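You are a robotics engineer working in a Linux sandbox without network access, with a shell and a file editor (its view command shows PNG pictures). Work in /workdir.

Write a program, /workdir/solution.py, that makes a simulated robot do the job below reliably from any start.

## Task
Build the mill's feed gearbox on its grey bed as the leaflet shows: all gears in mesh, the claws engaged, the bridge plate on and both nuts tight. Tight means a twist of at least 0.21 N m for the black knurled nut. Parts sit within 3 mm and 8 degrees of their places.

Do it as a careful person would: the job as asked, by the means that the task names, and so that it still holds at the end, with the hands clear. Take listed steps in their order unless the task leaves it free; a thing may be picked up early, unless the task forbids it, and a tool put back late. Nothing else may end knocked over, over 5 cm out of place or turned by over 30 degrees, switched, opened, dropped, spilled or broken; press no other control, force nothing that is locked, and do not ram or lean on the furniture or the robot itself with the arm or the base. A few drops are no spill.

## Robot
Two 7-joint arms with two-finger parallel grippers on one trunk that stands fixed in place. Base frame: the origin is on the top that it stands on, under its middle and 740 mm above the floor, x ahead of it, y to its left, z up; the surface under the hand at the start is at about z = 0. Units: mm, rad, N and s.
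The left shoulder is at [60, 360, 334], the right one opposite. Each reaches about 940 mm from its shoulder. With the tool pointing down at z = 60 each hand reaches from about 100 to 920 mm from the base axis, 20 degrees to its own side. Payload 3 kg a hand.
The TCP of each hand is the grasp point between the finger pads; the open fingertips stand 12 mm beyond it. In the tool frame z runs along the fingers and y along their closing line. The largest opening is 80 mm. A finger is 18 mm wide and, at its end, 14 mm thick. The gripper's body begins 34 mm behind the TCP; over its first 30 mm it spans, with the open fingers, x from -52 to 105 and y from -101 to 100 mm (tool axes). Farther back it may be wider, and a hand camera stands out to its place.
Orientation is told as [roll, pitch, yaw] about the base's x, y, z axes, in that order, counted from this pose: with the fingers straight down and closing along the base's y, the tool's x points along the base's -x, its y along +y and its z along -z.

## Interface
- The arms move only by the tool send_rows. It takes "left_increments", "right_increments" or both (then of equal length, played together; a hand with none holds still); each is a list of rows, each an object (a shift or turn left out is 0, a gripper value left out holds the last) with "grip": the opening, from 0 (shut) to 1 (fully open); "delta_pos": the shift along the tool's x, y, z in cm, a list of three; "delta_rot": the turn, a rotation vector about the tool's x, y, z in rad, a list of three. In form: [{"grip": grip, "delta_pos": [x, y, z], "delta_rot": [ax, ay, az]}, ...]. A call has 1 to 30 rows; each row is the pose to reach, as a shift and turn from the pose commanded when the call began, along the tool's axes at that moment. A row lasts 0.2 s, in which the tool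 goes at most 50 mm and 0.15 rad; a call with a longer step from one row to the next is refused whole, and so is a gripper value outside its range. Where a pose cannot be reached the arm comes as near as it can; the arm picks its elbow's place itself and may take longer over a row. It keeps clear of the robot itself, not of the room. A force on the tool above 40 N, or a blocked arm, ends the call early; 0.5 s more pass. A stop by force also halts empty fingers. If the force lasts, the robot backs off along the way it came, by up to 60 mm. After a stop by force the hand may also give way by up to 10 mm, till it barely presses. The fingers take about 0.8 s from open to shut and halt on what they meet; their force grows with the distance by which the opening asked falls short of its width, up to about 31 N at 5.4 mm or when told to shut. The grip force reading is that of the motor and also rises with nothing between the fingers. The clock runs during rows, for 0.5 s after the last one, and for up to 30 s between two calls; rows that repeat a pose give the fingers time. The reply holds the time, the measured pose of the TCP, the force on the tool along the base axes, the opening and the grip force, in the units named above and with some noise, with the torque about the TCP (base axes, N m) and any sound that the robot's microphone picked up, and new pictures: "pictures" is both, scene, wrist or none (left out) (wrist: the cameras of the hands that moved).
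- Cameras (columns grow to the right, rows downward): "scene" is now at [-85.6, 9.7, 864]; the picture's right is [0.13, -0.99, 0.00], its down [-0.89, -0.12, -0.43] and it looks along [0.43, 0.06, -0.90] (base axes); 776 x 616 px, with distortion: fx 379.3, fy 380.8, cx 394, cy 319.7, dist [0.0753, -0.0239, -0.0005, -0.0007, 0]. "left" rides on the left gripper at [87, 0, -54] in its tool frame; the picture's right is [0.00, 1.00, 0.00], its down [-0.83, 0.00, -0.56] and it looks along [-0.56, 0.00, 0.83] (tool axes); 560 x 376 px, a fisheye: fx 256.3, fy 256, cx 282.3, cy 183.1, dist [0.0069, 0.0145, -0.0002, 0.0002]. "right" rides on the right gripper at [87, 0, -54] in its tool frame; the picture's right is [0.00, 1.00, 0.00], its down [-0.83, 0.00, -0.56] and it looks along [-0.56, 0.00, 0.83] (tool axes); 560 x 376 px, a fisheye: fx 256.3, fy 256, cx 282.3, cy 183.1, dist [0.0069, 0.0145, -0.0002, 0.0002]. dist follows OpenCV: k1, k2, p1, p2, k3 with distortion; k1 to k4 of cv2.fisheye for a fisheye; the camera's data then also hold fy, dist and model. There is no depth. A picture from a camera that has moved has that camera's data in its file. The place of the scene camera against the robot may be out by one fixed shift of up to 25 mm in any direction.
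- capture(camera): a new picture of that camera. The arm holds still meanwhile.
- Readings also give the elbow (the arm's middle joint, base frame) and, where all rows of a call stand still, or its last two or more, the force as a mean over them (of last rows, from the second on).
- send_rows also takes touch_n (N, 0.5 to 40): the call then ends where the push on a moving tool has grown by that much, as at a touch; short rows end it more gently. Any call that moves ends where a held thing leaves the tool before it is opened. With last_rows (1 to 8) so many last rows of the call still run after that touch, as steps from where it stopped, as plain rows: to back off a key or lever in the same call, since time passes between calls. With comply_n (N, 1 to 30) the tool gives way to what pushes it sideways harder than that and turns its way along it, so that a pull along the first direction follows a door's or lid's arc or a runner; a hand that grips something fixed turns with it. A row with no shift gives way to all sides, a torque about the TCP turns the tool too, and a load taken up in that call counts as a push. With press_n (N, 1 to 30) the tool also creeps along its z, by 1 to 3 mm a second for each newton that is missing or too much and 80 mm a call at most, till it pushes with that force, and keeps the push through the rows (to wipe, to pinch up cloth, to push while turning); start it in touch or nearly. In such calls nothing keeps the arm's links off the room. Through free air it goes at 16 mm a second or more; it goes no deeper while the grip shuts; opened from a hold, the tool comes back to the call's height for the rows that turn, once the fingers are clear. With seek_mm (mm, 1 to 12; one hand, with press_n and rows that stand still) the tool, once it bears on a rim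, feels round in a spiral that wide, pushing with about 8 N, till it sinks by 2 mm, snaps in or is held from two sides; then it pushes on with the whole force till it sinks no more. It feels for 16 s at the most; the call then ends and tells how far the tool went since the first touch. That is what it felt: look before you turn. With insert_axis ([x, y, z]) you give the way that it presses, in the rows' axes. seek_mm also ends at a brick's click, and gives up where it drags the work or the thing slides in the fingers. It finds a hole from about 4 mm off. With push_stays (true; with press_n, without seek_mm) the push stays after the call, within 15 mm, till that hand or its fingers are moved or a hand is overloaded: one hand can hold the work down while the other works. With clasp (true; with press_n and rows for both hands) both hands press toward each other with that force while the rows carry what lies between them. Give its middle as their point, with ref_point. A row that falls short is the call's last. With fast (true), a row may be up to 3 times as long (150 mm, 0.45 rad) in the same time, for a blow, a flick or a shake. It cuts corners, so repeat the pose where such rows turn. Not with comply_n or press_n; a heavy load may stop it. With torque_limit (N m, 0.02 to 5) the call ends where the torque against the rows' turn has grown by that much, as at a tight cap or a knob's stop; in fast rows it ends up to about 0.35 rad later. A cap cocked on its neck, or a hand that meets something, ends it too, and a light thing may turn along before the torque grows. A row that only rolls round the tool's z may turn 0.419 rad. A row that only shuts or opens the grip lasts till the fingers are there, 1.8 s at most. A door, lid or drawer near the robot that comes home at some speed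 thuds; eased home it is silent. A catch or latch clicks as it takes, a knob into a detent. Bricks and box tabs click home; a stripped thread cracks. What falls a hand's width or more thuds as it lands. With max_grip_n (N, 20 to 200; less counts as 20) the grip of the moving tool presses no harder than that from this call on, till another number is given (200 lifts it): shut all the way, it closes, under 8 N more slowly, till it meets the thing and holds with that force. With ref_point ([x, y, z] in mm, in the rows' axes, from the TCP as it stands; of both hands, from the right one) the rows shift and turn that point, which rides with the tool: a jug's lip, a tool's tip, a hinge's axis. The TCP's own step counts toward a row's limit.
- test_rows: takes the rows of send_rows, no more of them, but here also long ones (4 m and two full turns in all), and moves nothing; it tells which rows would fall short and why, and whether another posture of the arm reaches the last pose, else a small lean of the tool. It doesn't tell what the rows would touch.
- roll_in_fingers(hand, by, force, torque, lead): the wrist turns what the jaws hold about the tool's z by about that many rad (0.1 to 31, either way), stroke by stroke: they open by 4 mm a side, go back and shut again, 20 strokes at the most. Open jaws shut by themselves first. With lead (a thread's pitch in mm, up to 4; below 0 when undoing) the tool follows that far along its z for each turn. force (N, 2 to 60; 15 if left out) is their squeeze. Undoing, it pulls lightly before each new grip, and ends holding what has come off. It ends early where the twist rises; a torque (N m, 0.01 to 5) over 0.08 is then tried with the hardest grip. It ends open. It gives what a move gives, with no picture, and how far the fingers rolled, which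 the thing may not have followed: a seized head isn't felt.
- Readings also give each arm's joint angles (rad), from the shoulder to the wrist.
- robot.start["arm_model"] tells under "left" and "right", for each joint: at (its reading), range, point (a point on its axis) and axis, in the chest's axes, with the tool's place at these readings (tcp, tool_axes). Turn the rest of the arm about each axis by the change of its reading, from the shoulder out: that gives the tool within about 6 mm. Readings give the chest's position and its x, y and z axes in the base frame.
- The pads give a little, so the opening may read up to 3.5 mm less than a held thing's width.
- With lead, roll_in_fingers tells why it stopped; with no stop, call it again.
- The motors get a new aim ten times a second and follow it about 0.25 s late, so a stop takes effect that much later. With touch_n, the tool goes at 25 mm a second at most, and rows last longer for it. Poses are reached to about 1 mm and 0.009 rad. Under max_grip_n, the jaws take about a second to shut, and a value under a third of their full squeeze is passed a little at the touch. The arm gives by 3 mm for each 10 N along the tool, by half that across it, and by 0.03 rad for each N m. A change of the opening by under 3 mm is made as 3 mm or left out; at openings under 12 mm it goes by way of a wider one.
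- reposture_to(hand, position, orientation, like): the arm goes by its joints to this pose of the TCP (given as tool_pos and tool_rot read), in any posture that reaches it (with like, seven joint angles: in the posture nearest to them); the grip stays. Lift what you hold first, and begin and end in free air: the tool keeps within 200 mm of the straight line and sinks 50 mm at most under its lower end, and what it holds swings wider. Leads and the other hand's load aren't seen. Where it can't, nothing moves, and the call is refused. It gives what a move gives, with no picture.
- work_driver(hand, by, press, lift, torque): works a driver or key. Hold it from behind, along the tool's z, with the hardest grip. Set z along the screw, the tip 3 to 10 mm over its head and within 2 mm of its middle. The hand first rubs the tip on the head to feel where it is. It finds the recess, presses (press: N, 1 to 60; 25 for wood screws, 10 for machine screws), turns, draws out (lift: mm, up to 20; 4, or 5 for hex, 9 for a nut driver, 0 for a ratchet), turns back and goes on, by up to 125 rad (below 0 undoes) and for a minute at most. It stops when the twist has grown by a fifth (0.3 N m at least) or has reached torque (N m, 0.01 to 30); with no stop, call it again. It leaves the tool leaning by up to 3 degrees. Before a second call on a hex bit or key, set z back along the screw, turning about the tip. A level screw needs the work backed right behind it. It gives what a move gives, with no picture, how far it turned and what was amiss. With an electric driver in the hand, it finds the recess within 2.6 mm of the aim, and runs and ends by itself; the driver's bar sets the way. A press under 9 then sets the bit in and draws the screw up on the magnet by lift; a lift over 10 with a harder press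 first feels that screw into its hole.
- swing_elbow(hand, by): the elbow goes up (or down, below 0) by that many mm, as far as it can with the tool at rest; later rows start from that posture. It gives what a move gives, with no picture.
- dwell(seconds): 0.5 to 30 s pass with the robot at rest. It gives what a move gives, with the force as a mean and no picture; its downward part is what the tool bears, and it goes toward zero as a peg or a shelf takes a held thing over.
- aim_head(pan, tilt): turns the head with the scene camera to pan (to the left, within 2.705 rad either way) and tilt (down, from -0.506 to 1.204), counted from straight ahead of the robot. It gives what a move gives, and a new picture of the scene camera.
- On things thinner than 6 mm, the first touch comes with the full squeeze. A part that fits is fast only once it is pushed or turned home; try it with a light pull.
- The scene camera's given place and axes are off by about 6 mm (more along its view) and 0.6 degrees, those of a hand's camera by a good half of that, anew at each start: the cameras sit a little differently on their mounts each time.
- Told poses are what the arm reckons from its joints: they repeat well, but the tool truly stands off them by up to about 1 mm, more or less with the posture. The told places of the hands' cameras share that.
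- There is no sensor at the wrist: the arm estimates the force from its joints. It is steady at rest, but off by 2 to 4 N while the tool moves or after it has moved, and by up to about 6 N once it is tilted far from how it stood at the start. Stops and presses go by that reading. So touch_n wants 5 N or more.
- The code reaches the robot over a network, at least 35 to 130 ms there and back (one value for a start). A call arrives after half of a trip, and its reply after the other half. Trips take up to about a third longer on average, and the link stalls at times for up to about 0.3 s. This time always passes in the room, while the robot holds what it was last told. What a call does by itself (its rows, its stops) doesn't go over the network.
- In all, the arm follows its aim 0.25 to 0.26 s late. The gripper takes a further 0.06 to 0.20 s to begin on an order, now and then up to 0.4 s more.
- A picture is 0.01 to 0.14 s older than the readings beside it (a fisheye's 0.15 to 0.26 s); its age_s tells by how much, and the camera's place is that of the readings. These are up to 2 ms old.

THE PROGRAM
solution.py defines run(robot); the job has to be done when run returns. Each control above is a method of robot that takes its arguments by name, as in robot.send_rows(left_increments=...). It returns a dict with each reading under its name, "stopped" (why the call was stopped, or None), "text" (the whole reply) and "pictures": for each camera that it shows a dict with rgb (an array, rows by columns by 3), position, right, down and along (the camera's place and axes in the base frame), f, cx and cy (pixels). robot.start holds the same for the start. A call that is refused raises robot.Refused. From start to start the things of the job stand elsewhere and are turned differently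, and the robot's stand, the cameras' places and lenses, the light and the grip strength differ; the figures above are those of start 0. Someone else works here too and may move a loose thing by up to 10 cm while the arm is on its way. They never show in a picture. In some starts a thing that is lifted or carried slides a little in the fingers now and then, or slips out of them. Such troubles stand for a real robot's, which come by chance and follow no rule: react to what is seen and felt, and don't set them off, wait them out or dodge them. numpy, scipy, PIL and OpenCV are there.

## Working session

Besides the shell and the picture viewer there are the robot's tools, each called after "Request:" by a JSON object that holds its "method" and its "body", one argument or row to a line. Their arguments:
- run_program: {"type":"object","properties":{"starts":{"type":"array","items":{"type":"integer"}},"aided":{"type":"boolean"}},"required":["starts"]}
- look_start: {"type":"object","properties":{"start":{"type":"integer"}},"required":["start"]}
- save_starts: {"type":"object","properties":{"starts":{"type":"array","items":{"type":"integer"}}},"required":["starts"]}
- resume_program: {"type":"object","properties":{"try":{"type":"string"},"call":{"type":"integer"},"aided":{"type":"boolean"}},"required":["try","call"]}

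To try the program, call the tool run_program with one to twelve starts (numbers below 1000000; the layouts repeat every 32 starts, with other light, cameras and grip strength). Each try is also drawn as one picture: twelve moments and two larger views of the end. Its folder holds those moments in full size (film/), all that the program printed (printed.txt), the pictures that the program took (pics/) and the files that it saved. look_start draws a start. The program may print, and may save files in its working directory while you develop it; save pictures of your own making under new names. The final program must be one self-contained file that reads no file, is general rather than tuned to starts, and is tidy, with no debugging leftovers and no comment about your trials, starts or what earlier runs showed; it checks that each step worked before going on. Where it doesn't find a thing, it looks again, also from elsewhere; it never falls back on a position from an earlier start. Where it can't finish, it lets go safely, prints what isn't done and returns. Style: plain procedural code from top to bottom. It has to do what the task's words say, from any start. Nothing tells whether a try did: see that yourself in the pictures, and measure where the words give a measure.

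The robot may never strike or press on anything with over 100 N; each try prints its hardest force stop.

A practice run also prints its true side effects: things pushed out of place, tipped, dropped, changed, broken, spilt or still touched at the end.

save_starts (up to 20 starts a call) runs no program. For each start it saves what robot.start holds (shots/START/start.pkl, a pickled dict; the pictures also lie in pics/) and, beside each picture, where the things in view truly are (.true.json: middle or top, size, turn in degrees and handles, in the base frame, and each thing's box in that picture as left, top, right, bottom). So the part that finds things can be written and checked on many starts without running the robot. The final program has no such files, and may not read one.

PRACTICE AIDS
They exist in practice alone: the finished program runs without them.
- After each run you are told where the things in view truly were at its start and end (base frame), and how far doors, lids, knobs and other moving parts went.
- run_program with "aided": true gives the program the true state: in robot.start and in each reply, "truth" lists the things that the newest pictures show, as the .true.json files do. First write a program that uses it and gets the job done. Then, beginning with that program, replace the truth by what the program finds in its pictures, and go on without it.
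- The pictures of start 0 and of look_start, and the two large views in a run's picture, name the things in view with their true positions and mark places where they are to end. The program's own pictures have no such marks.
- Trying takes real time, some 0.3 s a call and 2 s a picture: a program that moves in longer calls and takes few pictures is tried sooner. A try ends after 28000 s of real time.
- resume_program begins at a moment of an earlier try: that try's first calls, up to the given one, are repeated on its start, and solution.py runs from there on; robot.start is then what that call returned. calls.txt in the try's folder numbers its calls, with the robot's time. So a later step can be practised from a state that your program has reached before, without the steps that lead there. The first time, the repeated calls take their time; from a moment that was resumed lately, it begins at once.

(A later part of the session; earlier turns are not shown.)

```bash
cd /workdir && cat src/f_plan.py src/e_survey.py
```

```text
# ---------------------------------------------------------------- keeping clear

def robot_body(hand):
    """Points on the mast, the arms' bases and the other arm's shoulder."""
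    mast = at_height(S['chest'], 0.)
    pieces = [(mast, 55., 0., 15.), (mast, 37., 15., 140.), (mast - (35., 0., 0.), 37., 140., 450.),
              (shoulder(hand), 94., 0., 200.), (shoulder(OTHER[hand]), 101., 0., 240.), (shoulder(OTHER[hand]), 125., 240., 420.)]
    return np.vstack([at_height(centre, 0.) + column(*piece) for centre, *piece in pieces])


def obstacles(hand, skip, built=False):
    """Points on all that stands about, but for one thing; if asked, with the gearbox as it will be before its plate."""
    things = others_than(skip)
    if built:
        things += [dict(kind=kind, place=on_bed(hand, along, seat), yaw=0., lean=0.)
                   for kind, along, seat in STEPS if kind not in ('plate', 'nut')]
    return np.vstack([S['clutter'], robot_body(hand)] + [cloud(thing) for thing in things])


def gaps(points, pos, axes, width):
    """How far each piece of the hand is from the nearest of these points."""
    inner = min(width, 80.) / 2
    pieces = np.array([
        [(-9, inner, -10), (9, inner + 14, 12)],        # finger tips
        [(-11, inner, -34), (11, inner + 28, -10)],     # finger roots
        [(-31, 0, -100), (31, 45, -34)],                # palm
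        [(-31, 45, -100), (31, 102, -34)],              # ends of the body
        [(-53, 0, -100), (-31, 40, -44)],               # plug
        [(31, 0, -100), (106, 18, -42)],                # camera
        [(-60, 0, -260), (60, 60, -100)],               # wrist
    ], np.float32)
    local = np.float32((points - pos) @ axes)
    local = local[(np.abs(local + (0, 0, 120)) < (125, 125, 150)).all(1), None]
    local[..., 1] = np.abs(local[..., 1])
    return np.maximum(pieces[:, 0] - local, local - pieces[:, 1]).max(2).min(0, initial=99.)


def ways_to(hand, points, place, foot, width, tilt, yaws):
    """The poses, as (cost, position, axes), in which the hand can come down among these points till a foot
    (given in the tool's axes) is at that place; the roomiest and easiest first."""
    points = points[np.linalg.norm(points[:, :2] - place[:2], axis=1) < 330]
    ways = []
    for yaw in yaws:
        axes = tool_axes(yaw, tilt)
        pos = place - axes @ foot
        found = posture(hand, pos, axes)
        over = at_height(pos, APPROACH_HEIGHT)
        if found and posture(hand, over, axes):
            room = np.minimum(gaps(points, pos, axes, width), gaps(points, over, axes, 80.))
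            if room.min() > 0:
                ways.append((10 * np.exp(-room / 4).sum() + found[1] + 4 * abs(tilt), pos, axes))
    return sorted(ways, key=lambda way: way[0])


# ---------------------------------------------------------------- getting about

def in_the_open(hand, pos, axes):
    """The pose above and ahead of this one that is far enough from the robot's body for a move by the joints."""
    x = pos[0]
    for centre, radius in ((shoulder(OTHER[hand]), 295.), (S['chest'], 240.), (shoulder(hand), 310.)):
        if abs(pos[1] - centre[1]) < radius:
            x = max(x, centre[0] + np.sqrt(radius ** 2 - (pos[1] - centre[1]) ** 2))
    spot = np.array([x, pos[1], max(pos[2], TRAVEL_HEIGHT)])
    return spot, turn(UP, bearing(spot - shoulder(hand)) - bearing(pos - shoulder(hand))) @ axes


def way_is_clear(hand, joints):
    """Whether the hand and its load pass all tall things when the arm goes evenly to these joint angles."""
    held = S['held'] if S['held'] and S['held']['hand'] == hand else dict(thing=None, points=np.zeros((1, 3)))
    points = np.vstack([S['clutter']] + [cloud(thing) for thing in others_than(held['thing'])])
    points = points[points[:, 2] > 40]
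    tree, room = KDTree(points), []
    for between in np.linspace(S['reading'][hand + '_joint angles'], joints, 25):
        pos, axes = tool_pose(hand, between)
        room.append(min(gaps(points, pos, axes, 80.).min(), tree.query(pos + held['points'] @ axes.T, distance_upper_bound=30.)[0].min()))
    if min(room) < min(room[0], room[-1], 13.) - 1: log('   way not clear', pose(hand)[0], pos, np.array(room).round())  #DBG
    return min(room) >= min(room[0], room[-1], 13.) - 1


def withdraw(hand):
    rise(hand)
    pos, axes = S['aim'][hand]
    spot, spot_axes = in_the_open(hand, pos, axes)
    if np.linalg.norm(spot - pos) > 1:
        move(hand, spot, spot_axes)


def swing(hand, pos, axes):
    """Takes a hand from wherever it is to a pose in the open. Where it needs room it goes by way of high points
    near the shoulder, and if need be in its easiest attitude."""
    withdraw(hand)
    start, start_axes = S['aim'][hand]
    for point, kept_axes in ((start, start_axes), (start, None), (pos, None), (pos, axes)):
        if jump(hand, pos, axes):
            return True
        spot, easy_axes = around_shoulder(hand, SIDE[hand] * bearing(point - shoulder(hand)), 420., 280.)
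        jump(hand, in_the_open(hand, spot, easy_axes)[0], easy_axes if kept_axes is None else kept_axes)
    return jump(hand, pos, axes)


def travel(hand, pos, axes, *beyond):
    """Brings a hand to a pose over the bench from which it can go straight on to the poses beyond,
    with the other arm out of the way. Tells whether it got there."""
    spot, spot_axes = in_the_open(hand, pos, axes)
    if posture(hand, spot, spot_axes) is None:
        return False
    if S['working'] != hand:
        roomy = hand == 'right' or (S['bed'] and S['bed'][hand][1] < 150)
        swing(OTHER[hand], *around_shoulder(OTHER[hand], -1.4 if roomy else -.4, 500., 380.))
        S['working'] = hand
    if not swing(hand, spot, spot_axes):
        return False
    if np.allclose(spot, pos) and not beyond:
        return True
    return can_reach(hand, (pos, axes), *beyond) and move(hand, pos, axes)


def come_over(hand, ways):
    """Brings the hand over its goal in the first of these ways that the robot can go down in. Tells whether it did."""
    return any(travel(hand, at_height(pos, APPROACH_HEIGHT), axes, (pos, axes)) for _, pos, axes in ways[:4])


# ---------------------------------------------------------------- looking round

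def look_round(hand, spots):
    views = []
    for spot in spots:
        pos, axes = around_shoulder(hand, *spot)
        if S['bed'] and abs(pos[1] - S['bed'][hand][1]) > KIT_REACH + 100:
            continue
        if travel(hand, pos, axes):
            views.append(look(hand))
    return views


def look_over_bench():
    return [view for hand in S['hands'] for view in look_round(hand, NEAR_SPOTS + FAR_SPOTS)]


def find_bed():
    grid = floor_grid((300, 0), 300, 900, 3.)
    for shift in (0., .25):
        for hand in HANDS:
            S['views'] += look_round(hand, [(inward + shift, *rest) for inward, *rest in NEAR_SPOTS])
        scores, yaws = long_scores(S['views'], 'bed', grid, np.pi / 2 + np.arange(-.5, .51, .05))
        score, place, index = peaks(scores, grid, 1)[0]
        log('bed', score, place, yaws[index])  #DBG
        if score > .4:
            S['bed'] = {hand: np.r_[place[:2], yaws[index]] for hand in HANDS}
            return
    raise Stuck('the bed was not found')


def fit_mount(hand, views):
    """Fits how a camera really sits on its hand, and where the bed is, to the bed's holes in these views."""
    def misses(values, sightings):
        S['mount'][hand] = MOUNT[0] + values[:3], MOUNT[1] @ cv2.Rodrigues(values[3:6])[0]
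        S['bed'][hand] = values[6:]
        errors = [project(view, on_bed(hand, along, BED_TOP)) - pixel for view, along, pixel in sightings]
        return np.r_[np.ravel(errors) / .3, values[:3] / 4, values[3:6] / .008]

    values = np.r_[np.zeros(6), S['bed'][hand]]
    for reach in (22., 8., 3.):
        sightings = []
        for view in views:
            for along in AXLE_PLACES:
                place, contrast = find_hole(view, on_bed(hand, along, BED_TOP), HOLE_RADIUS, reach)
                if contrast > .12 and sample(view['open'], project(view, place + 8 * RING)).min() > .99:
                    sightings.append((view, along, project(view, place)))
        if len(sightings) < 9:
            return False
        values = least_squares(misses, values, loss='soft_l1', x_scale='jac', args=(sightings,)).x
    errors = np.abs(misses(values, sightings)[:-6]) * .3
    log('mount', hand, len(sightings), values[:3], values[3:6] * 1000, values[6:8], round(values[8], 4), 'px', np.percentile(errors, [50, 90, 100]))  #DBG
    return np.median(errors) < .5


def orient_bed(hand, views):
    """The studs stand at unequal distances from the middle axle; they tell which end of the bed is which."""
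    evidence = [sum(fit_edges([view], dict(kind='stud', place=on_bed(hand, way * along, BED_TOP), yaw=0., lean=0.), LEVEL, 1.)[1]
                    for view in views for along in STUD_PLACES) for way in (1, -1)]
    log('studs', hand, evidence)  #DBG
    if evidence[1] > evidence[0]:
        S['bed'][hand] = S['bed'][hand] + (0., 0., np.pi)


def calibrate(hand):
    """Looks at the bed's holes from places along it, with the hand turned all ways. Tells whether the fit is good."""
    views = []
    for shift in (0., .35):
        for twist, along, z in ((-1.8, -70, 145), (-1.1, 70, 215), (-.4, 70, 145), (.3, -70, 215),
                                (1., -70, 145), (1.7, 70, 145), (2.4, 0, 215), (3., 0, 145)):
            line = on_bed(hand, along) - shoulder(hand)
            pos, axes = around_shoulder(hand, SIDE[hand] * bearing(line), np.clip(np.hypot(*line[:2]), 340, 740), z)
            if travel(hand, pos, turn(UP, SIDE[hand] * (twist + shift)) @ axes):
                views.append(look(hand))
        if fit_mount(hand, views):
            orient_bed(hand, views)
            S['views'] += views[1::2]
            return True
    return False


def survey():
    """Finds the bed, calibrates the arms that reach it, and takes pictures of all the bench around it."""
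    find_bed()
    for hand in HANDS[::-1]:
        if apart(on_bed(hand, 0.), shoulder(hand)) < 800 and calibrate(hand):
            S['hands'].append(hand)
            S['views'] += look_round(hand, FAR_SPOTS)
    if not S['hands']:
        raise Stuck("the bed's holes could not be measured")
    S['views'] = [view for view in S['views'] if view['hand'] in S['hands']]


# ---------------------------------------------------------------- what stands where

def best_spot(views, kind, grid, others, near=None):
    """The likeliest place on the grid for a loose thing of that kind, clear of the others, as (score, place, yaw)."""
    if is_flat(kind):
        scores, yaws = long_scores(views, kind, grid, np.arange(0, np.pi, .05))
    else:
        scores, yaws = round_scores(views, kind, grid), np.zeros(grid.shape[:2])
    for other in others:
        scores[footprint(other, grid, 7.)] = -1
    scores[np.abs(grid[..., 1] - on_bed(S['hands'][0], 0.)[1]) > KIT_REACH] -= .3
    if near is not None:
        scores[np.linalg.norm(grid - near, axis=2) > 9] = -1
    score, place, index = peaks(scores, grid, 1)[0]
    return score, place, yaws[index]


def take_stock():
    """Lists the bed and the kit's parts, the most distinct kinds first."""
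    hand = S['hands'][0]
    for kind in ('bed', 'lugs'):
        add_thing(kind, on_bed(hand, BED_MIDDLE), S['bed'][hand][2], loose=False)
    for along in STUD_PLACES:
        add_thing('stud', on_bed(hand, along, BED_TOP), loose=False)
    grid = floor_grid((290, S['bed'][hand][1]), 290, KIT_REACH + 60, 2.)
    for kind in ('stand', 'plate', 'cream gear', 'steel gear', 'brass gear', 'bush', 'bush', 'bush',
                 'pillar', 'pillar', 'spacer', 'black gear', 'nut', 'nut'):
        score, place, yaw = best_spot(S['views'], kind, grid, S['things'])
        add_thing(kind, place, yaw)
        log('stock', kind, place, '%.2f' % score, 'err %.1f' % terr(S['things'][-1]))  #DBG
        if kind == 'stand':
            for along in STAND_PLACES:
                add_thing('axle', at_height(place + along * heading(yaw), STAND_FLOOR))
    S['stock'] = [dict(thing) for thing in S['things']]


def map_clutter():
    """Whatever else hides the mat from all sides is in the way, and so is the wall. Leaflets lean away from their foot."""
    cell, levels = 8., np.array([3., 15., 28., 42., 56., 70., 90., 115., 145., 180., 220.])
    bed = on_bed(S['hands'][0], 0.)
    grid = floor_grid((480, bed[1]), 256, KIT_REACH + 200, cell)
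    points = grid + levels[:, None, None, None] * UP
    solid = np.ones(points.shape[:-1], bool)
    for view in S['views']:
        mat = cv2.erode(np.float32(likeness(view, 'mat') > .2) * view['open'], np.ones((3, 3)))
        solid &= sample(mat, project(view, points)) < .5
    solid[5:] = np.logical_and.accumulate(solid[5:])
    for thing in S['things']:
        solid[:, footprint(thing, grid, 22.)] = False
    for hand in HANDS:
        solid[3:, np.linalg.norm(grid - at_height(shoulder(hand), 0), axis=2) < 260] = False
    height = (solid * (1.15 * levels + 6)[:, None, None]).max(0)
    beyond_mat = (grid[..., 0] <= 480) & solid[0].all(0)
    height[beyond_mat] = np.minimum(height[beyond_mat], 60.)
    for row in np.flatnonzero(grid[:, 0, 0] > 480):
        height[row] = np.minimum(height[row], height[row - 1] + 1.45 * cell + 4 * (height[row - 1] == 0))
    layers = [grid[height > z] + np.minimum(height[height > z], z + 20)[:, None] * UP for z in np.arange(0., 270., 20.)]
    wall = [(bed[0] + WALL_DISTANCE, y, z) for y in np.arange(-1000., 1000., 25.) for z in np.arange(0., 600., 25.)]
    S['clutter'] = np.vstack(layers + [wall])
    S['height'] = (grid, height)  #DBG
```

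```bash
cd /workdir && cat src/f_refind.py src/y_dbg.py src/z_t5.py src/z_drop.py; cat tmp/g.sh tmp/mock.py tmp/hm2.py tmp/ed.py
```

```text
# ---------------------------------------------------------------- keeping track of the parts

def shift_thing(thing, place, yaw):
    spin = wrap(yaw - thing['yaw'], np.pi)
    if thing['kind'] == 'stand':
        for axle in S['things']:
            if axle['kind'] == 'axle' and axle['loose'] and axle['place'][2] == STAND_FLOOR:
                axle.update(place=place + turn(UP, spin) @ (axle['place'] - thing['place']), failed=set())
    thing.update(place=place, yaw=thing['yaw'] + spin, failed=set())


def follow_moves(view):
    """Takes note of loose things near the hand that no longer stand where they stood."""
    for thing in S['things']:
        if not thing['loose'] or thing['lean'] or thing['place'][2] > 0 or apart(thing['place'], view['pos']) > 260:
            continue
        others, grid = [other for other in others_than(thing) if other['kind'] != 'axle'], floor_grid(thing['place'], 130, 130, 2.)
        here = best_spot([view], thing['kind'], grid, others, thing['place'])
        if here[0] < .25 and shows(view, thing['place'] + 20 * UP, 15.):
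            score, place, yaw = best_spot([view], thing['kind'], grid, others)
            log('   gone', thing['kind'], thing['place'], '%.2f' % here[0], '-> %.2f' % score, place, 'err %.1f' % terr(thing, S['reading'].get('truth')))  #DBG
            if score > max(.25, 2 * here[0]):
                log('   MOVED', thing['kind'], 'err %.1f' % terr(dict(thing, place=place), S['reading'].get('truth')))  #DBG
                shift_thing(thing, place, yaw)


def posed(thing, middle, yaw, lean):
    """A copy of a round thing in that attitude, resting on the level of that point with its middle over it."""
    copy = dict(thing, place=np.zeros(3), yaw=yaw, lean=lean)
    rest = THINGS[thing['kind']]['lying'][0] if is_lying(copy) else height_of(thing['kind']) if lean else 0.
    return dict(copy, place=middle + at_height(-middle_of(copy), rest))


def silhouette(view, thing):
    mask = np.zeros(view['open'].shape, np.float32)
    pieces = [cloud(thing)] if is_flat(thing['kind']) else [
        thing['place'] + np.vstack([radius * RING + z * UP for z in ends]) @ axes_of(thing).T for radius, *ends in shell(thing['kind'])]
    for points in pieces:
        cv2.fillConvexPoly(mask, cv2.convexHull(np.int32(project(view, points) * 4)), 1, shift=2)
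    return mask


def evidence_of(view, thing):
    """How much each pixel looks like this part, and whether it counts: flat things are a background, others hide it."""
    coloured = np.minimum(2 * likeness(view, THINGS[thing['kind']]['colour']), 1)
    evidence, weight = np.maximum(coloured, .6 - 1.2 * likeness(view, 'mat')), view['open'].copy()
    for other in others_than(thing):
        covered = cv2.dilate(silhouette(view, other), np.ones((5, 5))) > 0
        if is_flat(other['kind']):
            evidence[covered] = (coloured * (1 - likeness(view, THINGS[other['kind']]['colour'])))[covered]
        else:
            weight[covered] = 0
    return evidence, weight


def shape_scores(view, evidence, weight, thing, shifts):
    """How well the pixels that look like a part fill its silhouette, and no more, with the part shifted by each of these."""
    inside = silhouette(view, thing)
    wider = cv2.dilate(inside, np.ones((9, 9)))
    x, y, width, height = cv2.boundingRect(np.uint8(wider))
    if min(width, height) < 10:
        return np.zeros(len(shifts))
    middle = project(view, middle_of(thing)[None])
    corners = project(view, middle_of(thing) + shifts) - middle + (x, y)
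    means = []
    for mask in (inside, wider - inside):
        mask = mask[y:y + height, x:x + width]
        total, seen = (sample(cv2.matchTemplate(image, mask, cv2.TM_CCORR), corners) for image in (evidence * weight, weight))
        means.append(total / np.maximum(seen, .5 * mask.sum() + 1))
    return means[0] - means[1]


def fit_attitude(view, thing):
    """Fits a round thing's place, and its yaw if it lies, to its edges. Returns the fitted copy and its score."""
    place, score = fit_edges([view], thing, LEVEL, 6.)
    best = dict(thing, place=place)
    for step in (.12, .04) if is_lying(thing) else ():
        middle = middle_of(best)
        for yaw in best['yaw'] + step * np.array([-2, -1, 1, 2]):
            trial = dict(best, yaw=yaw)
            trial['place'] = trial['place'] + middle - middle_of(trial)
            place, trial_score = fit_edges([view], trial, LEVEL, 1.)
            if trial_score > score:
                best, score = dict(trial, place=place), trial_score
    return best, score


def floor_under(point):
    return max([0.] + [thing['place'][2] + height_of(thing['kind']) for thing in S['things']
                       if is_flat(thing['kind']) and footprint(thing, point, 0.)])


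def identify(views, thing, near):
    """How a round part lies near this point, as a fitted copy and its score."""
    shape, shifts = THINGS[thing['kind']], floor_grid((0, 0), 30, 30, 2.).reshape(-1, 3)
    groups = [[(0., 0.)], [(yaw, np.pi / 2 - shape['lying'][1]) for yaw in ALL_YAWS[:12]]]
    if not shape.get('reversible'):
        groups += [[(0., np.pi)], [(yaw + np.pi, lean) for yaw, lean in groups[1]]]
    seen, fits = [(view, *evidence_of(view, thing)) for view in views], []
    for floor in {floor_under(near + offset) for offset in 15 * RING[::9]}:
        for group in groups:
            trials = []
            for yaw, lean in group:
                trial = posed(thing, at_height(near, floor), yaw, lean)
                scores = np.mean([shape_scores(*sight, trial, shifts) for sight in seen], 0)
                trials.append((scores.max(), dict(trial, place=trial['place'] + shifts[scores.argmax()])))
            filled, trial = max(trials, key=lambda entry: entry[0])
            fitted = [fit_attitude(view, trial) for view in views]
            spread = np.ptp([middle_of(fit) for fit, _ in fitted], axis=0).max()
            edges = [(score - .3) * len(outline(fit, camera_place(view)[0])[0]) / 120 for view, (fit, score) in zip(views, fitted)]
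            fits.append((filled + np.mean(edges) - .015 * spread, fitted[-1][0]))
            log('      try lean %.2f yaw %.2f floor %.0f' % (trial['lean'], trial['yaw'], floor), middle_of(fitted[-1][0]), 'filled %.2f' % filled, np.array([score for _, score in fitted]), np.array(edges), 'spread %.1f' % spread, '=> %.2f' % fits[-1][0])  #DBG
    return max(fits, key=lambda entry: entry[0])


def straight_edges(view, centre):
    """For each straight edge near a point, the ray to its middle and the normal of the plane in which the camera sees it."""
    eye, axes = camera_place(view)
    colours = sample(view['colours'], project(view, centre + floor_grid((0, 0), 90, 90, .5) @ axes.T))
    edges = []
    for channel in cv2.split(np.uint8(np.clip(110 + colours * (110, 330, 330), 0, 255))):
        lines = cv2.createLineSegmentDetector(quant=1.).detect(channel)[0]
        for ends in [] if lines is None else lines.reshape(-1, 2, 2):
            rays = centre - eye + (ends[:, ::-1] / 2 - 90) @ axes[:, :2].T
            if apart(*ends) > 30:
                edges.append((rays.mean(0), unit(np.cross(*rays))))
    return edges


def axle_lines(views, near):
    """Every line, as a point and a direction, on which an axle near this point would show one of the edges in both views."""
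    (eye, _), (other_eye, _) = map(camera_place, views)
    edges, other_edges = (straight_edges(view, near + 35 * UP) for view in views)
    lines = []
    for ray, normal in edges:
        for _, other_normal in other_edges:
            line = np.cross(normal, other_normal)
            point = eye + ray * ((other_eye - eye) @ other_normal) / (ray @ other_normal)
            if np.linalg.norm(line) > .25 and abs(unit(line)[2]) > .17 and apart(point, near) < 70 and -10 < point[2] < 105:
                lines += [(point + np.linalg.solve([normal, other_normal, line], (side, other_side, 0.)), unit(line * line[2]))
                          for side in (-5., 5.) for other_side in (-5., 5.)]
    return lines


def find_raised_axle(views, axle, near):
    """An axle that stands or leans mirrors the mat, so it is known by its edges alone. Returns a score and a fitted copy."""
    lines = axle_lines(views, near)
    if not lines:
        return 0., axle
    points, directions = np.array(lines)[:, None].transpose(2, 0, 1, 3)
    points, sides = points + np.arange(-72., 73., 2.)[:, None] * directions, []
    for view in views:
        across, free = unit(np.cross(directions, points - camera_place(view)[0])), dict(view, open=evidence_of(view, axle)[1])
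        for side in (across, -across):
            strength = np.cumsum(edge_strength(free, project(view, points + 4.4 * side), project(view, points + 5.6 * side)), 1)
            sides.append((strength[:, 36:] - strength[:, :-36]) / 36)
    feet = points[:, :-36] - directions
    scores = np.sqrt(np.min(sides, 0) * np.mean(sides, 0)) * (np.abs(feet[..., 2] - 14) < 18)
    fits = []
    for index in np.argsort(-scores.max(1))[:6]:
        line = directions[index, 0]
        trial = dict(axle, place=feet[index, scores[index].argmax()], yaw=bearing(line), lean=np.arccos(line[2]))
        trials = [(trial, [line], 8.)]
        if trial['lean'] < .17:
            middle = middle_of(trial)
            trials = [(dict(axle, place=at_height(middle, floor), lean=0.), LEVEL, 3.) for floor in (floor_under(middle), STAND_FLOOR)]
        for trial, *search in trials:
            place, score = fit_edges(views, trial, *search)
            fits.append((scores[index].max() + score - (.28 if trial['lean'] else .14), dict(trial, place=place)))
    return max(fits, key=lambda fit: fit[0])


def likely_places(views, thing):
    """Places that now look like a part of that kind and did not at first, the likeliest first."""
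    kind, home = thing['kind'], at_height(thing['place'], 0.)
    grid = floor_grid((270, S['bed'][S['working']][1]), 420, KIT_REACH + 340, 3.)
    size = max(min(max(shell(kind))[0], 14.), 6.)
    total, weight = np.zeros((2,) + grid.shape[:2], np.float32)
    for view in views:
        evidence, counts = evidence_of(view, thing)
        pixels = project(view, grid + size * UP)
        share = sample(counts, pixels) * np.float32(400 / np.maximum(np.linalg.norm(grid - camera_place(view)[0], axis=2), 300)) ** 6
        total += share * sample(evidence, pixels)
        weight += share
    radius = np.linalg.norm(floor_grid((0, 0), 51, 51, 3.), axis=2)
    now = total / (weight + .05)
    scores = mean_over(now, radius < size) - mean_over(now, (radius > 36) & (radius < 51))
    before = cv2.dilate(1 - np.minimum(2 * mosaic(S['views'], 'mat', grid, 4.), 1), np.ones((3, 3)))
    for first in S['stock']:
        before[footprint(first, grid, 10 + height_of(first['kind']) / 2)] = 0
    scores -= .7 * mean_over(before, radius < size) + np.linalg.norm(grid - home, axis=2) / 2500
    D['map'] = (now, before, scores)  #DBG
    return [place for score, place, _ in peaks(scores, grid, 3, 45.) if score > .12]


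def look_closely(place):
    """Up to two close pictures of a place from different sides."""
    views = []
    for hand in sorted(S['hands'], key=lambda hand: abs(apart(place, shoulder(hand)) - 480) - 100 * (hand == S['working'])):
        points = obstacles(hand, None)
        for tilt in (0., .35, .7):
            ways = ways_to(hand, points, place, tool_axes(0., tilt).T @ (-50 * np.sin(tilt), 0., -105.), 90., tilt, ALL_YAWS)
            for _ in range(2):
                ways = [way for way in ways if all(abs(wrap(yaw_of(way[2]) - yaw_of(view['axes']))) > 1. for view in views)]
                if come_over(hand, ways):
                    move(hand, at_height(S['aim'][hand][0], 105.), width=80., rest=2)
                    views.append(look(hand))
                if len(views) == 2:
                    return views
    return views


def look_about(point):
    hand, views = S['working'], []
    line = point - shoulder(hand)
    for inward in (0., -.35, .35):
        if travel(hand, *around_shoulder(hand, SIDE[hand] * bearing(line) + inward, np.clip(np.hypot(*line[:2]) + 40, 380, 600), 260., .4)):
            views.append(look(hand))
    return views


def find_plate(views, plate):
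    score, place, yaw = best_spot(views, 'plate', floor_grid(plate['place'], 260, 260, 2.), others_than(plate))
    log('   PLATE', score, place, yaw, lost_truth(plate))  #DBG
    if score > .4:
        plate.update(place=place, yaw=yaw, failed=set())
    return score > .4


def examine(views, thing, near):
    """How a part is placed near this point, as a fitted copy, or None where it does not show clearly."""
    fits = [identify(views, thing, near)]
    if apart(middle_of(fits[0][1]), near) > 25:
        fits = [identify(views, thing, at_height(middle_of(fits[0][1]), 0.))]
    if thing['kind'] == 'axle' and len(views) == 2:
        fits.append(find_raised_axle(views, thing, near))
    for score, found in fits: log('   CANDIDATE', thing['kind'], near, '%.2f' % score, middle_of(found), 'lean %.2f yaw %.2f' % (found['lean'], found['yaw']), 'truly', lost_truth(thing))  #DBG
    clear = [(fit_edges(views, found, LEVEL, 2.)[1] - .15 * rank, found) for rank, (score, found) in enumerate(fits) if score > .6]
    return max(clear, key=lambda fit: fit[0], default=(0., None))[1]


def find_again(thing):
    """Looks for a part that is not as it was: at its last place, close by, and then all over the bench."""
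    rise(S['working'])
    set_opening(S['working'], 80.)
    for stage in range(4):
        D['tag'] = 'search_' + thing['kind'][:5]; D['info'] = dict(thing)  #DBG
        views = [] if stage == 0 else look_about(thing['place']) if stage == 1 else look_over_bench()
        if thing['kind'] == 'plate':
            if views and find_plate(views, thing):
                return
            continue
        for place in likely_places(views, thing) if views else [at_height(middle_of(thing), 0.)]:
            D['tag'] = 'close_' + thing['kind'][:5]; D['info'] = dict(thing, near=place)  #DBG
            close = look_closely(place)
            found = close and examine(close, thing, place)
            if found:
                return thing.update(found, failed=set())
    raise Stuck('the %s was not found again' % thing['kind'])


def measure(view, thing):
    """Measures a part's place closely. Tells whether it is there."""
    if thing['kind'] == 'plate':
        return fit_plate(view, thing)
    found, score = fit_attitude(view, thing)
    log('   fit', thing['kind'], found['place'], 'moved', found['place'] - thing['place'], '%.2f' % (found['yaw'] - thing['yaw']), 'score %.2f' % score, 'truth %.1f' % terr(found, S['reading'].get('truth')))  #DBG
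    if score < .4 or (thing['place'][2] == 0 and identify([view], thing, thing['place'])[1]['lean']):
        return False
    thing.update(found)
    return True


np.set_printoptions(precision=2, suppress=True, linewidth=200)
D = dict(n=0, tag='v', truth={}, log=None, held=False, aided=False)
def log(*a):
    if D['log'] is None: D['log'] = open('log.txt', 'w')
    print(*a, file=D['log'], flush=True)
def keep(hand, picture):
    r = S['reading']
    for t in r.get('truth') or []:
        D['truth'][(t['name'], *t['centre'][:2])] = t
    pickle.dump(dict(pic=picture, truth=r.get('truth'), pose=pose(hand), hand=hand, mount=S['mount'][hand], bed=S['bed'].get(hand), info=D.get('info'),
                     things=S['things'], mat=S['mat'].get(hand),
                     r={k: v for k, v in r.items() if k not in ('pictures', 'truth')}), open(f"v{D['n']:03d}_{D['tag']}.pkl", 'wb'))
    D['n'] += 1


NM={'flanged bush':'bush','short spacer':'spacer','blue pillar':'pillar','black knurled nut':'nut','bridge plate':'plate','steel axle':'axle','axle stand':'stand'}
def terr(thing, T=None):
    T = T or D['truth'].values()
    return min([apart(middle_of(thing), t['centre']) for t in T if NM.get(t['name'], t['name']) == thing['kind']] or [-1])
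def save(name):
    log('SAVE', name, 't', S['reading']['t'])
    pickle.dump({k: v for k, v in S.items() if k not in ('robot', 'views', 'reading')}, open(name + '.state', 'wb'))
def restore(robot, path):
    S.update(pickle.load(open('/workdir/runs/' + path + '.state', 'rb')), robot=robot, reading=robot.start, views=[])


def tr(goal, kind):
    return [(t['centre'],t['foot_top_z'],t['tilt'],t['yaw']) for t in S['reading'].get('truth') or [] if apart(t['centre'],goal)<12 and NM.get(t['name'],t['name'])==kind]
def held_error(hand):
    kind=S['held']['thing']['kind']; pos,axes=pose(hand)
    T=[t for t in S['reading'].get('truth') or [] if NM.get(t['name'],t['name'])==kind and np.linalg.norm(t['centre']-pos)<90]
    if T:
        e=turn(UP,yaw_of(axes)).T@(T[0]['centre']-held_foot(hand)-UP*height_of(kind)/2)
        log('   SLID' if np.abs(e).max()>1.8 or T[0]['tilt']>1.5 and kind!='steel gear' else '   held',kind,e,'tilt',T[0]['tilt'],'width %.1f'%(opening(hand)-S['held']['width']))


def lost_truth(thing):
    known = [o for o in others_than(thing) if o['kind'] == thing['kind']]
    return [(t['centre'], t['tilt']) for t in S['reading'].get('truth') or [] if NM.get(t['name'], t['name']) == thing['kind'] and all(apart(t['centre'], middle_of(o)) > 8 for o in known)]


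def nut_yaw(hand):
    move(hand, rest=2, pictures='wrist')
    T=[t for t in S['reading'].get('truth') or [] if 'nut' in t['name'] and apart(t['centre'],pose(hand)[0])<20]
    return T[0]['yaw'] if T else None
def screw_on(hand, step):
    _, along, seat = step
    held = S['held']
    carry(hand, on_bed(hand, along, STUD_TOP + 10))
    first, last = (turn(UP, free_turn(hand, step, way)) @ S['aim'][hand][1] for way in (1, -1))
    start_nut(hand, step, first, last)
    turned = wrap(yaw_of(first) - yaw_of(last))
    place = held_foot(hand)
    def regrip(axes=first):
        set_opening(hand, held['width'] + RELEASE_ROOM)
        place[2] = max(STUD_TOP - 1 - turned * THREAD_PITCH / (2 * np.pi), seat)
        move(hand, place - axes @ held['foot'], axes)
        set_opening(hand, 0.)
    while turned < 35:
        regrip(); turned += stroke(hand, last, 2.)
    regrip()
    def turn_to(a):
        axes = turn(UP, -a) @ first
        move(hand, at_height(place, seat) - axes @ held['foot'], axes)
    turn_to(1.3)
    for a in np.arange(1.4, 3.0, .1):
        turn_to(a); y = nut_yaw(hand)
        log('STEP %.1f hand %.1f nut %s' % (a, np.degrees(yaw_of(pose(hand)[1])), y), S['reading'][hand + '_torque'], S['reading'][hand + '_wrist_force'], opening(hand))
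    turned = 45
    for k in range(3):
        regrip(); stroke(hand, last, 2.); log('LONG', nut_yaw(hand), S['reading'][hand + '_torque'])
    if held['tilt'] == 0:
        regrip(turn(UP, -1.5) @ first)
        r = call('roll_in_fingers', hand=hand, by=2., force=60, torque=.5, lead=1.25)
        S['aim'][hand] = pose(hand)
        log('ROLL', r['stopped'], r.get('fingers rolled'), r.get('strokes'), nut_yaw(hand)); log(r['text'][:600])
    return True
def run(robot):
    begin(robot); restore(robot, '040_start99/step14'); S['aim'] = {h: pose(h) for h in HANDS}
    for step in STEPS[14:]:
        any(fetch(step) for _ in range(5))
_rise = rise
RNG = np.random.default_rng()
P_DROP = .45
def rise(hand, z=APPROACH_HEIGHT):
    held = S['held']
    if held and not held.get('judged'):
        held['judged'] = True
        thing = held['thing']
        if not thing.get('was_dropped') and RNG.random() < P_DROP:
            thing['was_dropped'] = True
            pos = S['aim'][hand][0]
            up = RNG.uniform(15, 110)
            log('LET FALL', thing['kind'], 'from %.0f' % up)
            move(hand, at_height(pos, pos[2] + up))
            if up > 25 and RNG.random() < .4:
                move(hand, S['aim'][hand][0] + 12 * heading(RNG.uniform(0, 7)))
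            S['held'] = None
            set_opening(hand, held['width'] + 4)
            S['held'] = held
            set_opening(hand, 0.)
    _rise(hand, z)
for d in "$@"; do echo == $d; grep -E "LET FALL|DROPPED|CANDIDATE|FAILED|MOVED|put down|refused|ON PIN|turned|STOP|SOUND|SLID|PLATE|lean [1-9].* cost" $d/log.txt | grep -v "it sank and bears" | sed 's/; the commanded pose.*//; s/stopped in row [0-9]* ([a-z]* hand)://; s/1\.5707963267948966/1.57/; s/3\.141592653589793/3.14/; s/  */ /g' | cut -c1-170 | head -${N:-40}; done
import sys,pickle,time
exec(open('/workdir/solution.py').read())
log=print
def load(path):
    S.clear(); S.update(pickle.load(open(path,'rb'))); S['reading']={}; S['views']=[]
def show(p): return p and ('%.1f'%p[0],p[2],p[3]['name'],'later',np.array(p[3]['later']),p[4])
exec(open('/workdir/tmp/mock.py').read())
import glob
ims=[]
for d in sys.argv[1:]:
    load('/workdir/runs/%s/survey.state'%d)
    im=np.full((420,760,3),255,np.uint8); cy=S['bed']['left'][1]
    def px(p): return (int(380-(p[1]-cy)*.55),int(410-p[0]*.55))
    P=obstacles('right',None); P=P[np.argsort(P[:,2])]
    for p in P:
        col=cv2.applyColorMap(np.uint8([[min(p[2],255)]]),cv2.COLORMAP_JET)[0,0]
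        cv2.circle(im,px(p),2,[int(x) for x in col],-1)
    T={}
    for f in glob.glob('/workdir/runs/%s/v0[0-3]*.pkl'%d):
        for t in pickle.load(open(f,'rb'))['truth'] or []:
            if 'leaflet' in t['name']: T[t['name']]=t
    for t in T.values():
        print(d,{k:v for k,v in t.items() if k!='box'})
        c=np.array(t['centre']); R=turn(UP,np.radians(t['yaw']))
        q=[px(c+R@(a*t['size'][0]/2,b*t['size'][1]/2,0)) for a,b in ((1,1),(1,-1),(-1,-1),(-1,1))]
        cv2.polylines(im,[np.int32(q)],True,(0,0,0),1)
    cv2.putText(im,d,(3,14),0,.5,(0,0,0)); ims.append(im)
while len(ims)%2: ims.append(ims[0]*0)
cv2.imwrite('/workdir/tmp/m.png',np.vstack([np.hstack(ims[i:i+2]) for i in range(0,len(ims),2)]))
def edit(f,*pairs):
    f='/workdir/src/'+f; s=open(f).read()
    for x,y in pairs:
        assert s.count(x)==1,(x,s.count(x)); s=s.replace(x,y)
    open(f,'w').write(s)
def between(f,a,b,new):
    f='/workdir/src/'+f; s=open(f).read()
    i=s.index(a); j=s.index(b,i+1) if b else len(s)
    open(f,'w').write(s[:i]+new+s[j:])
```

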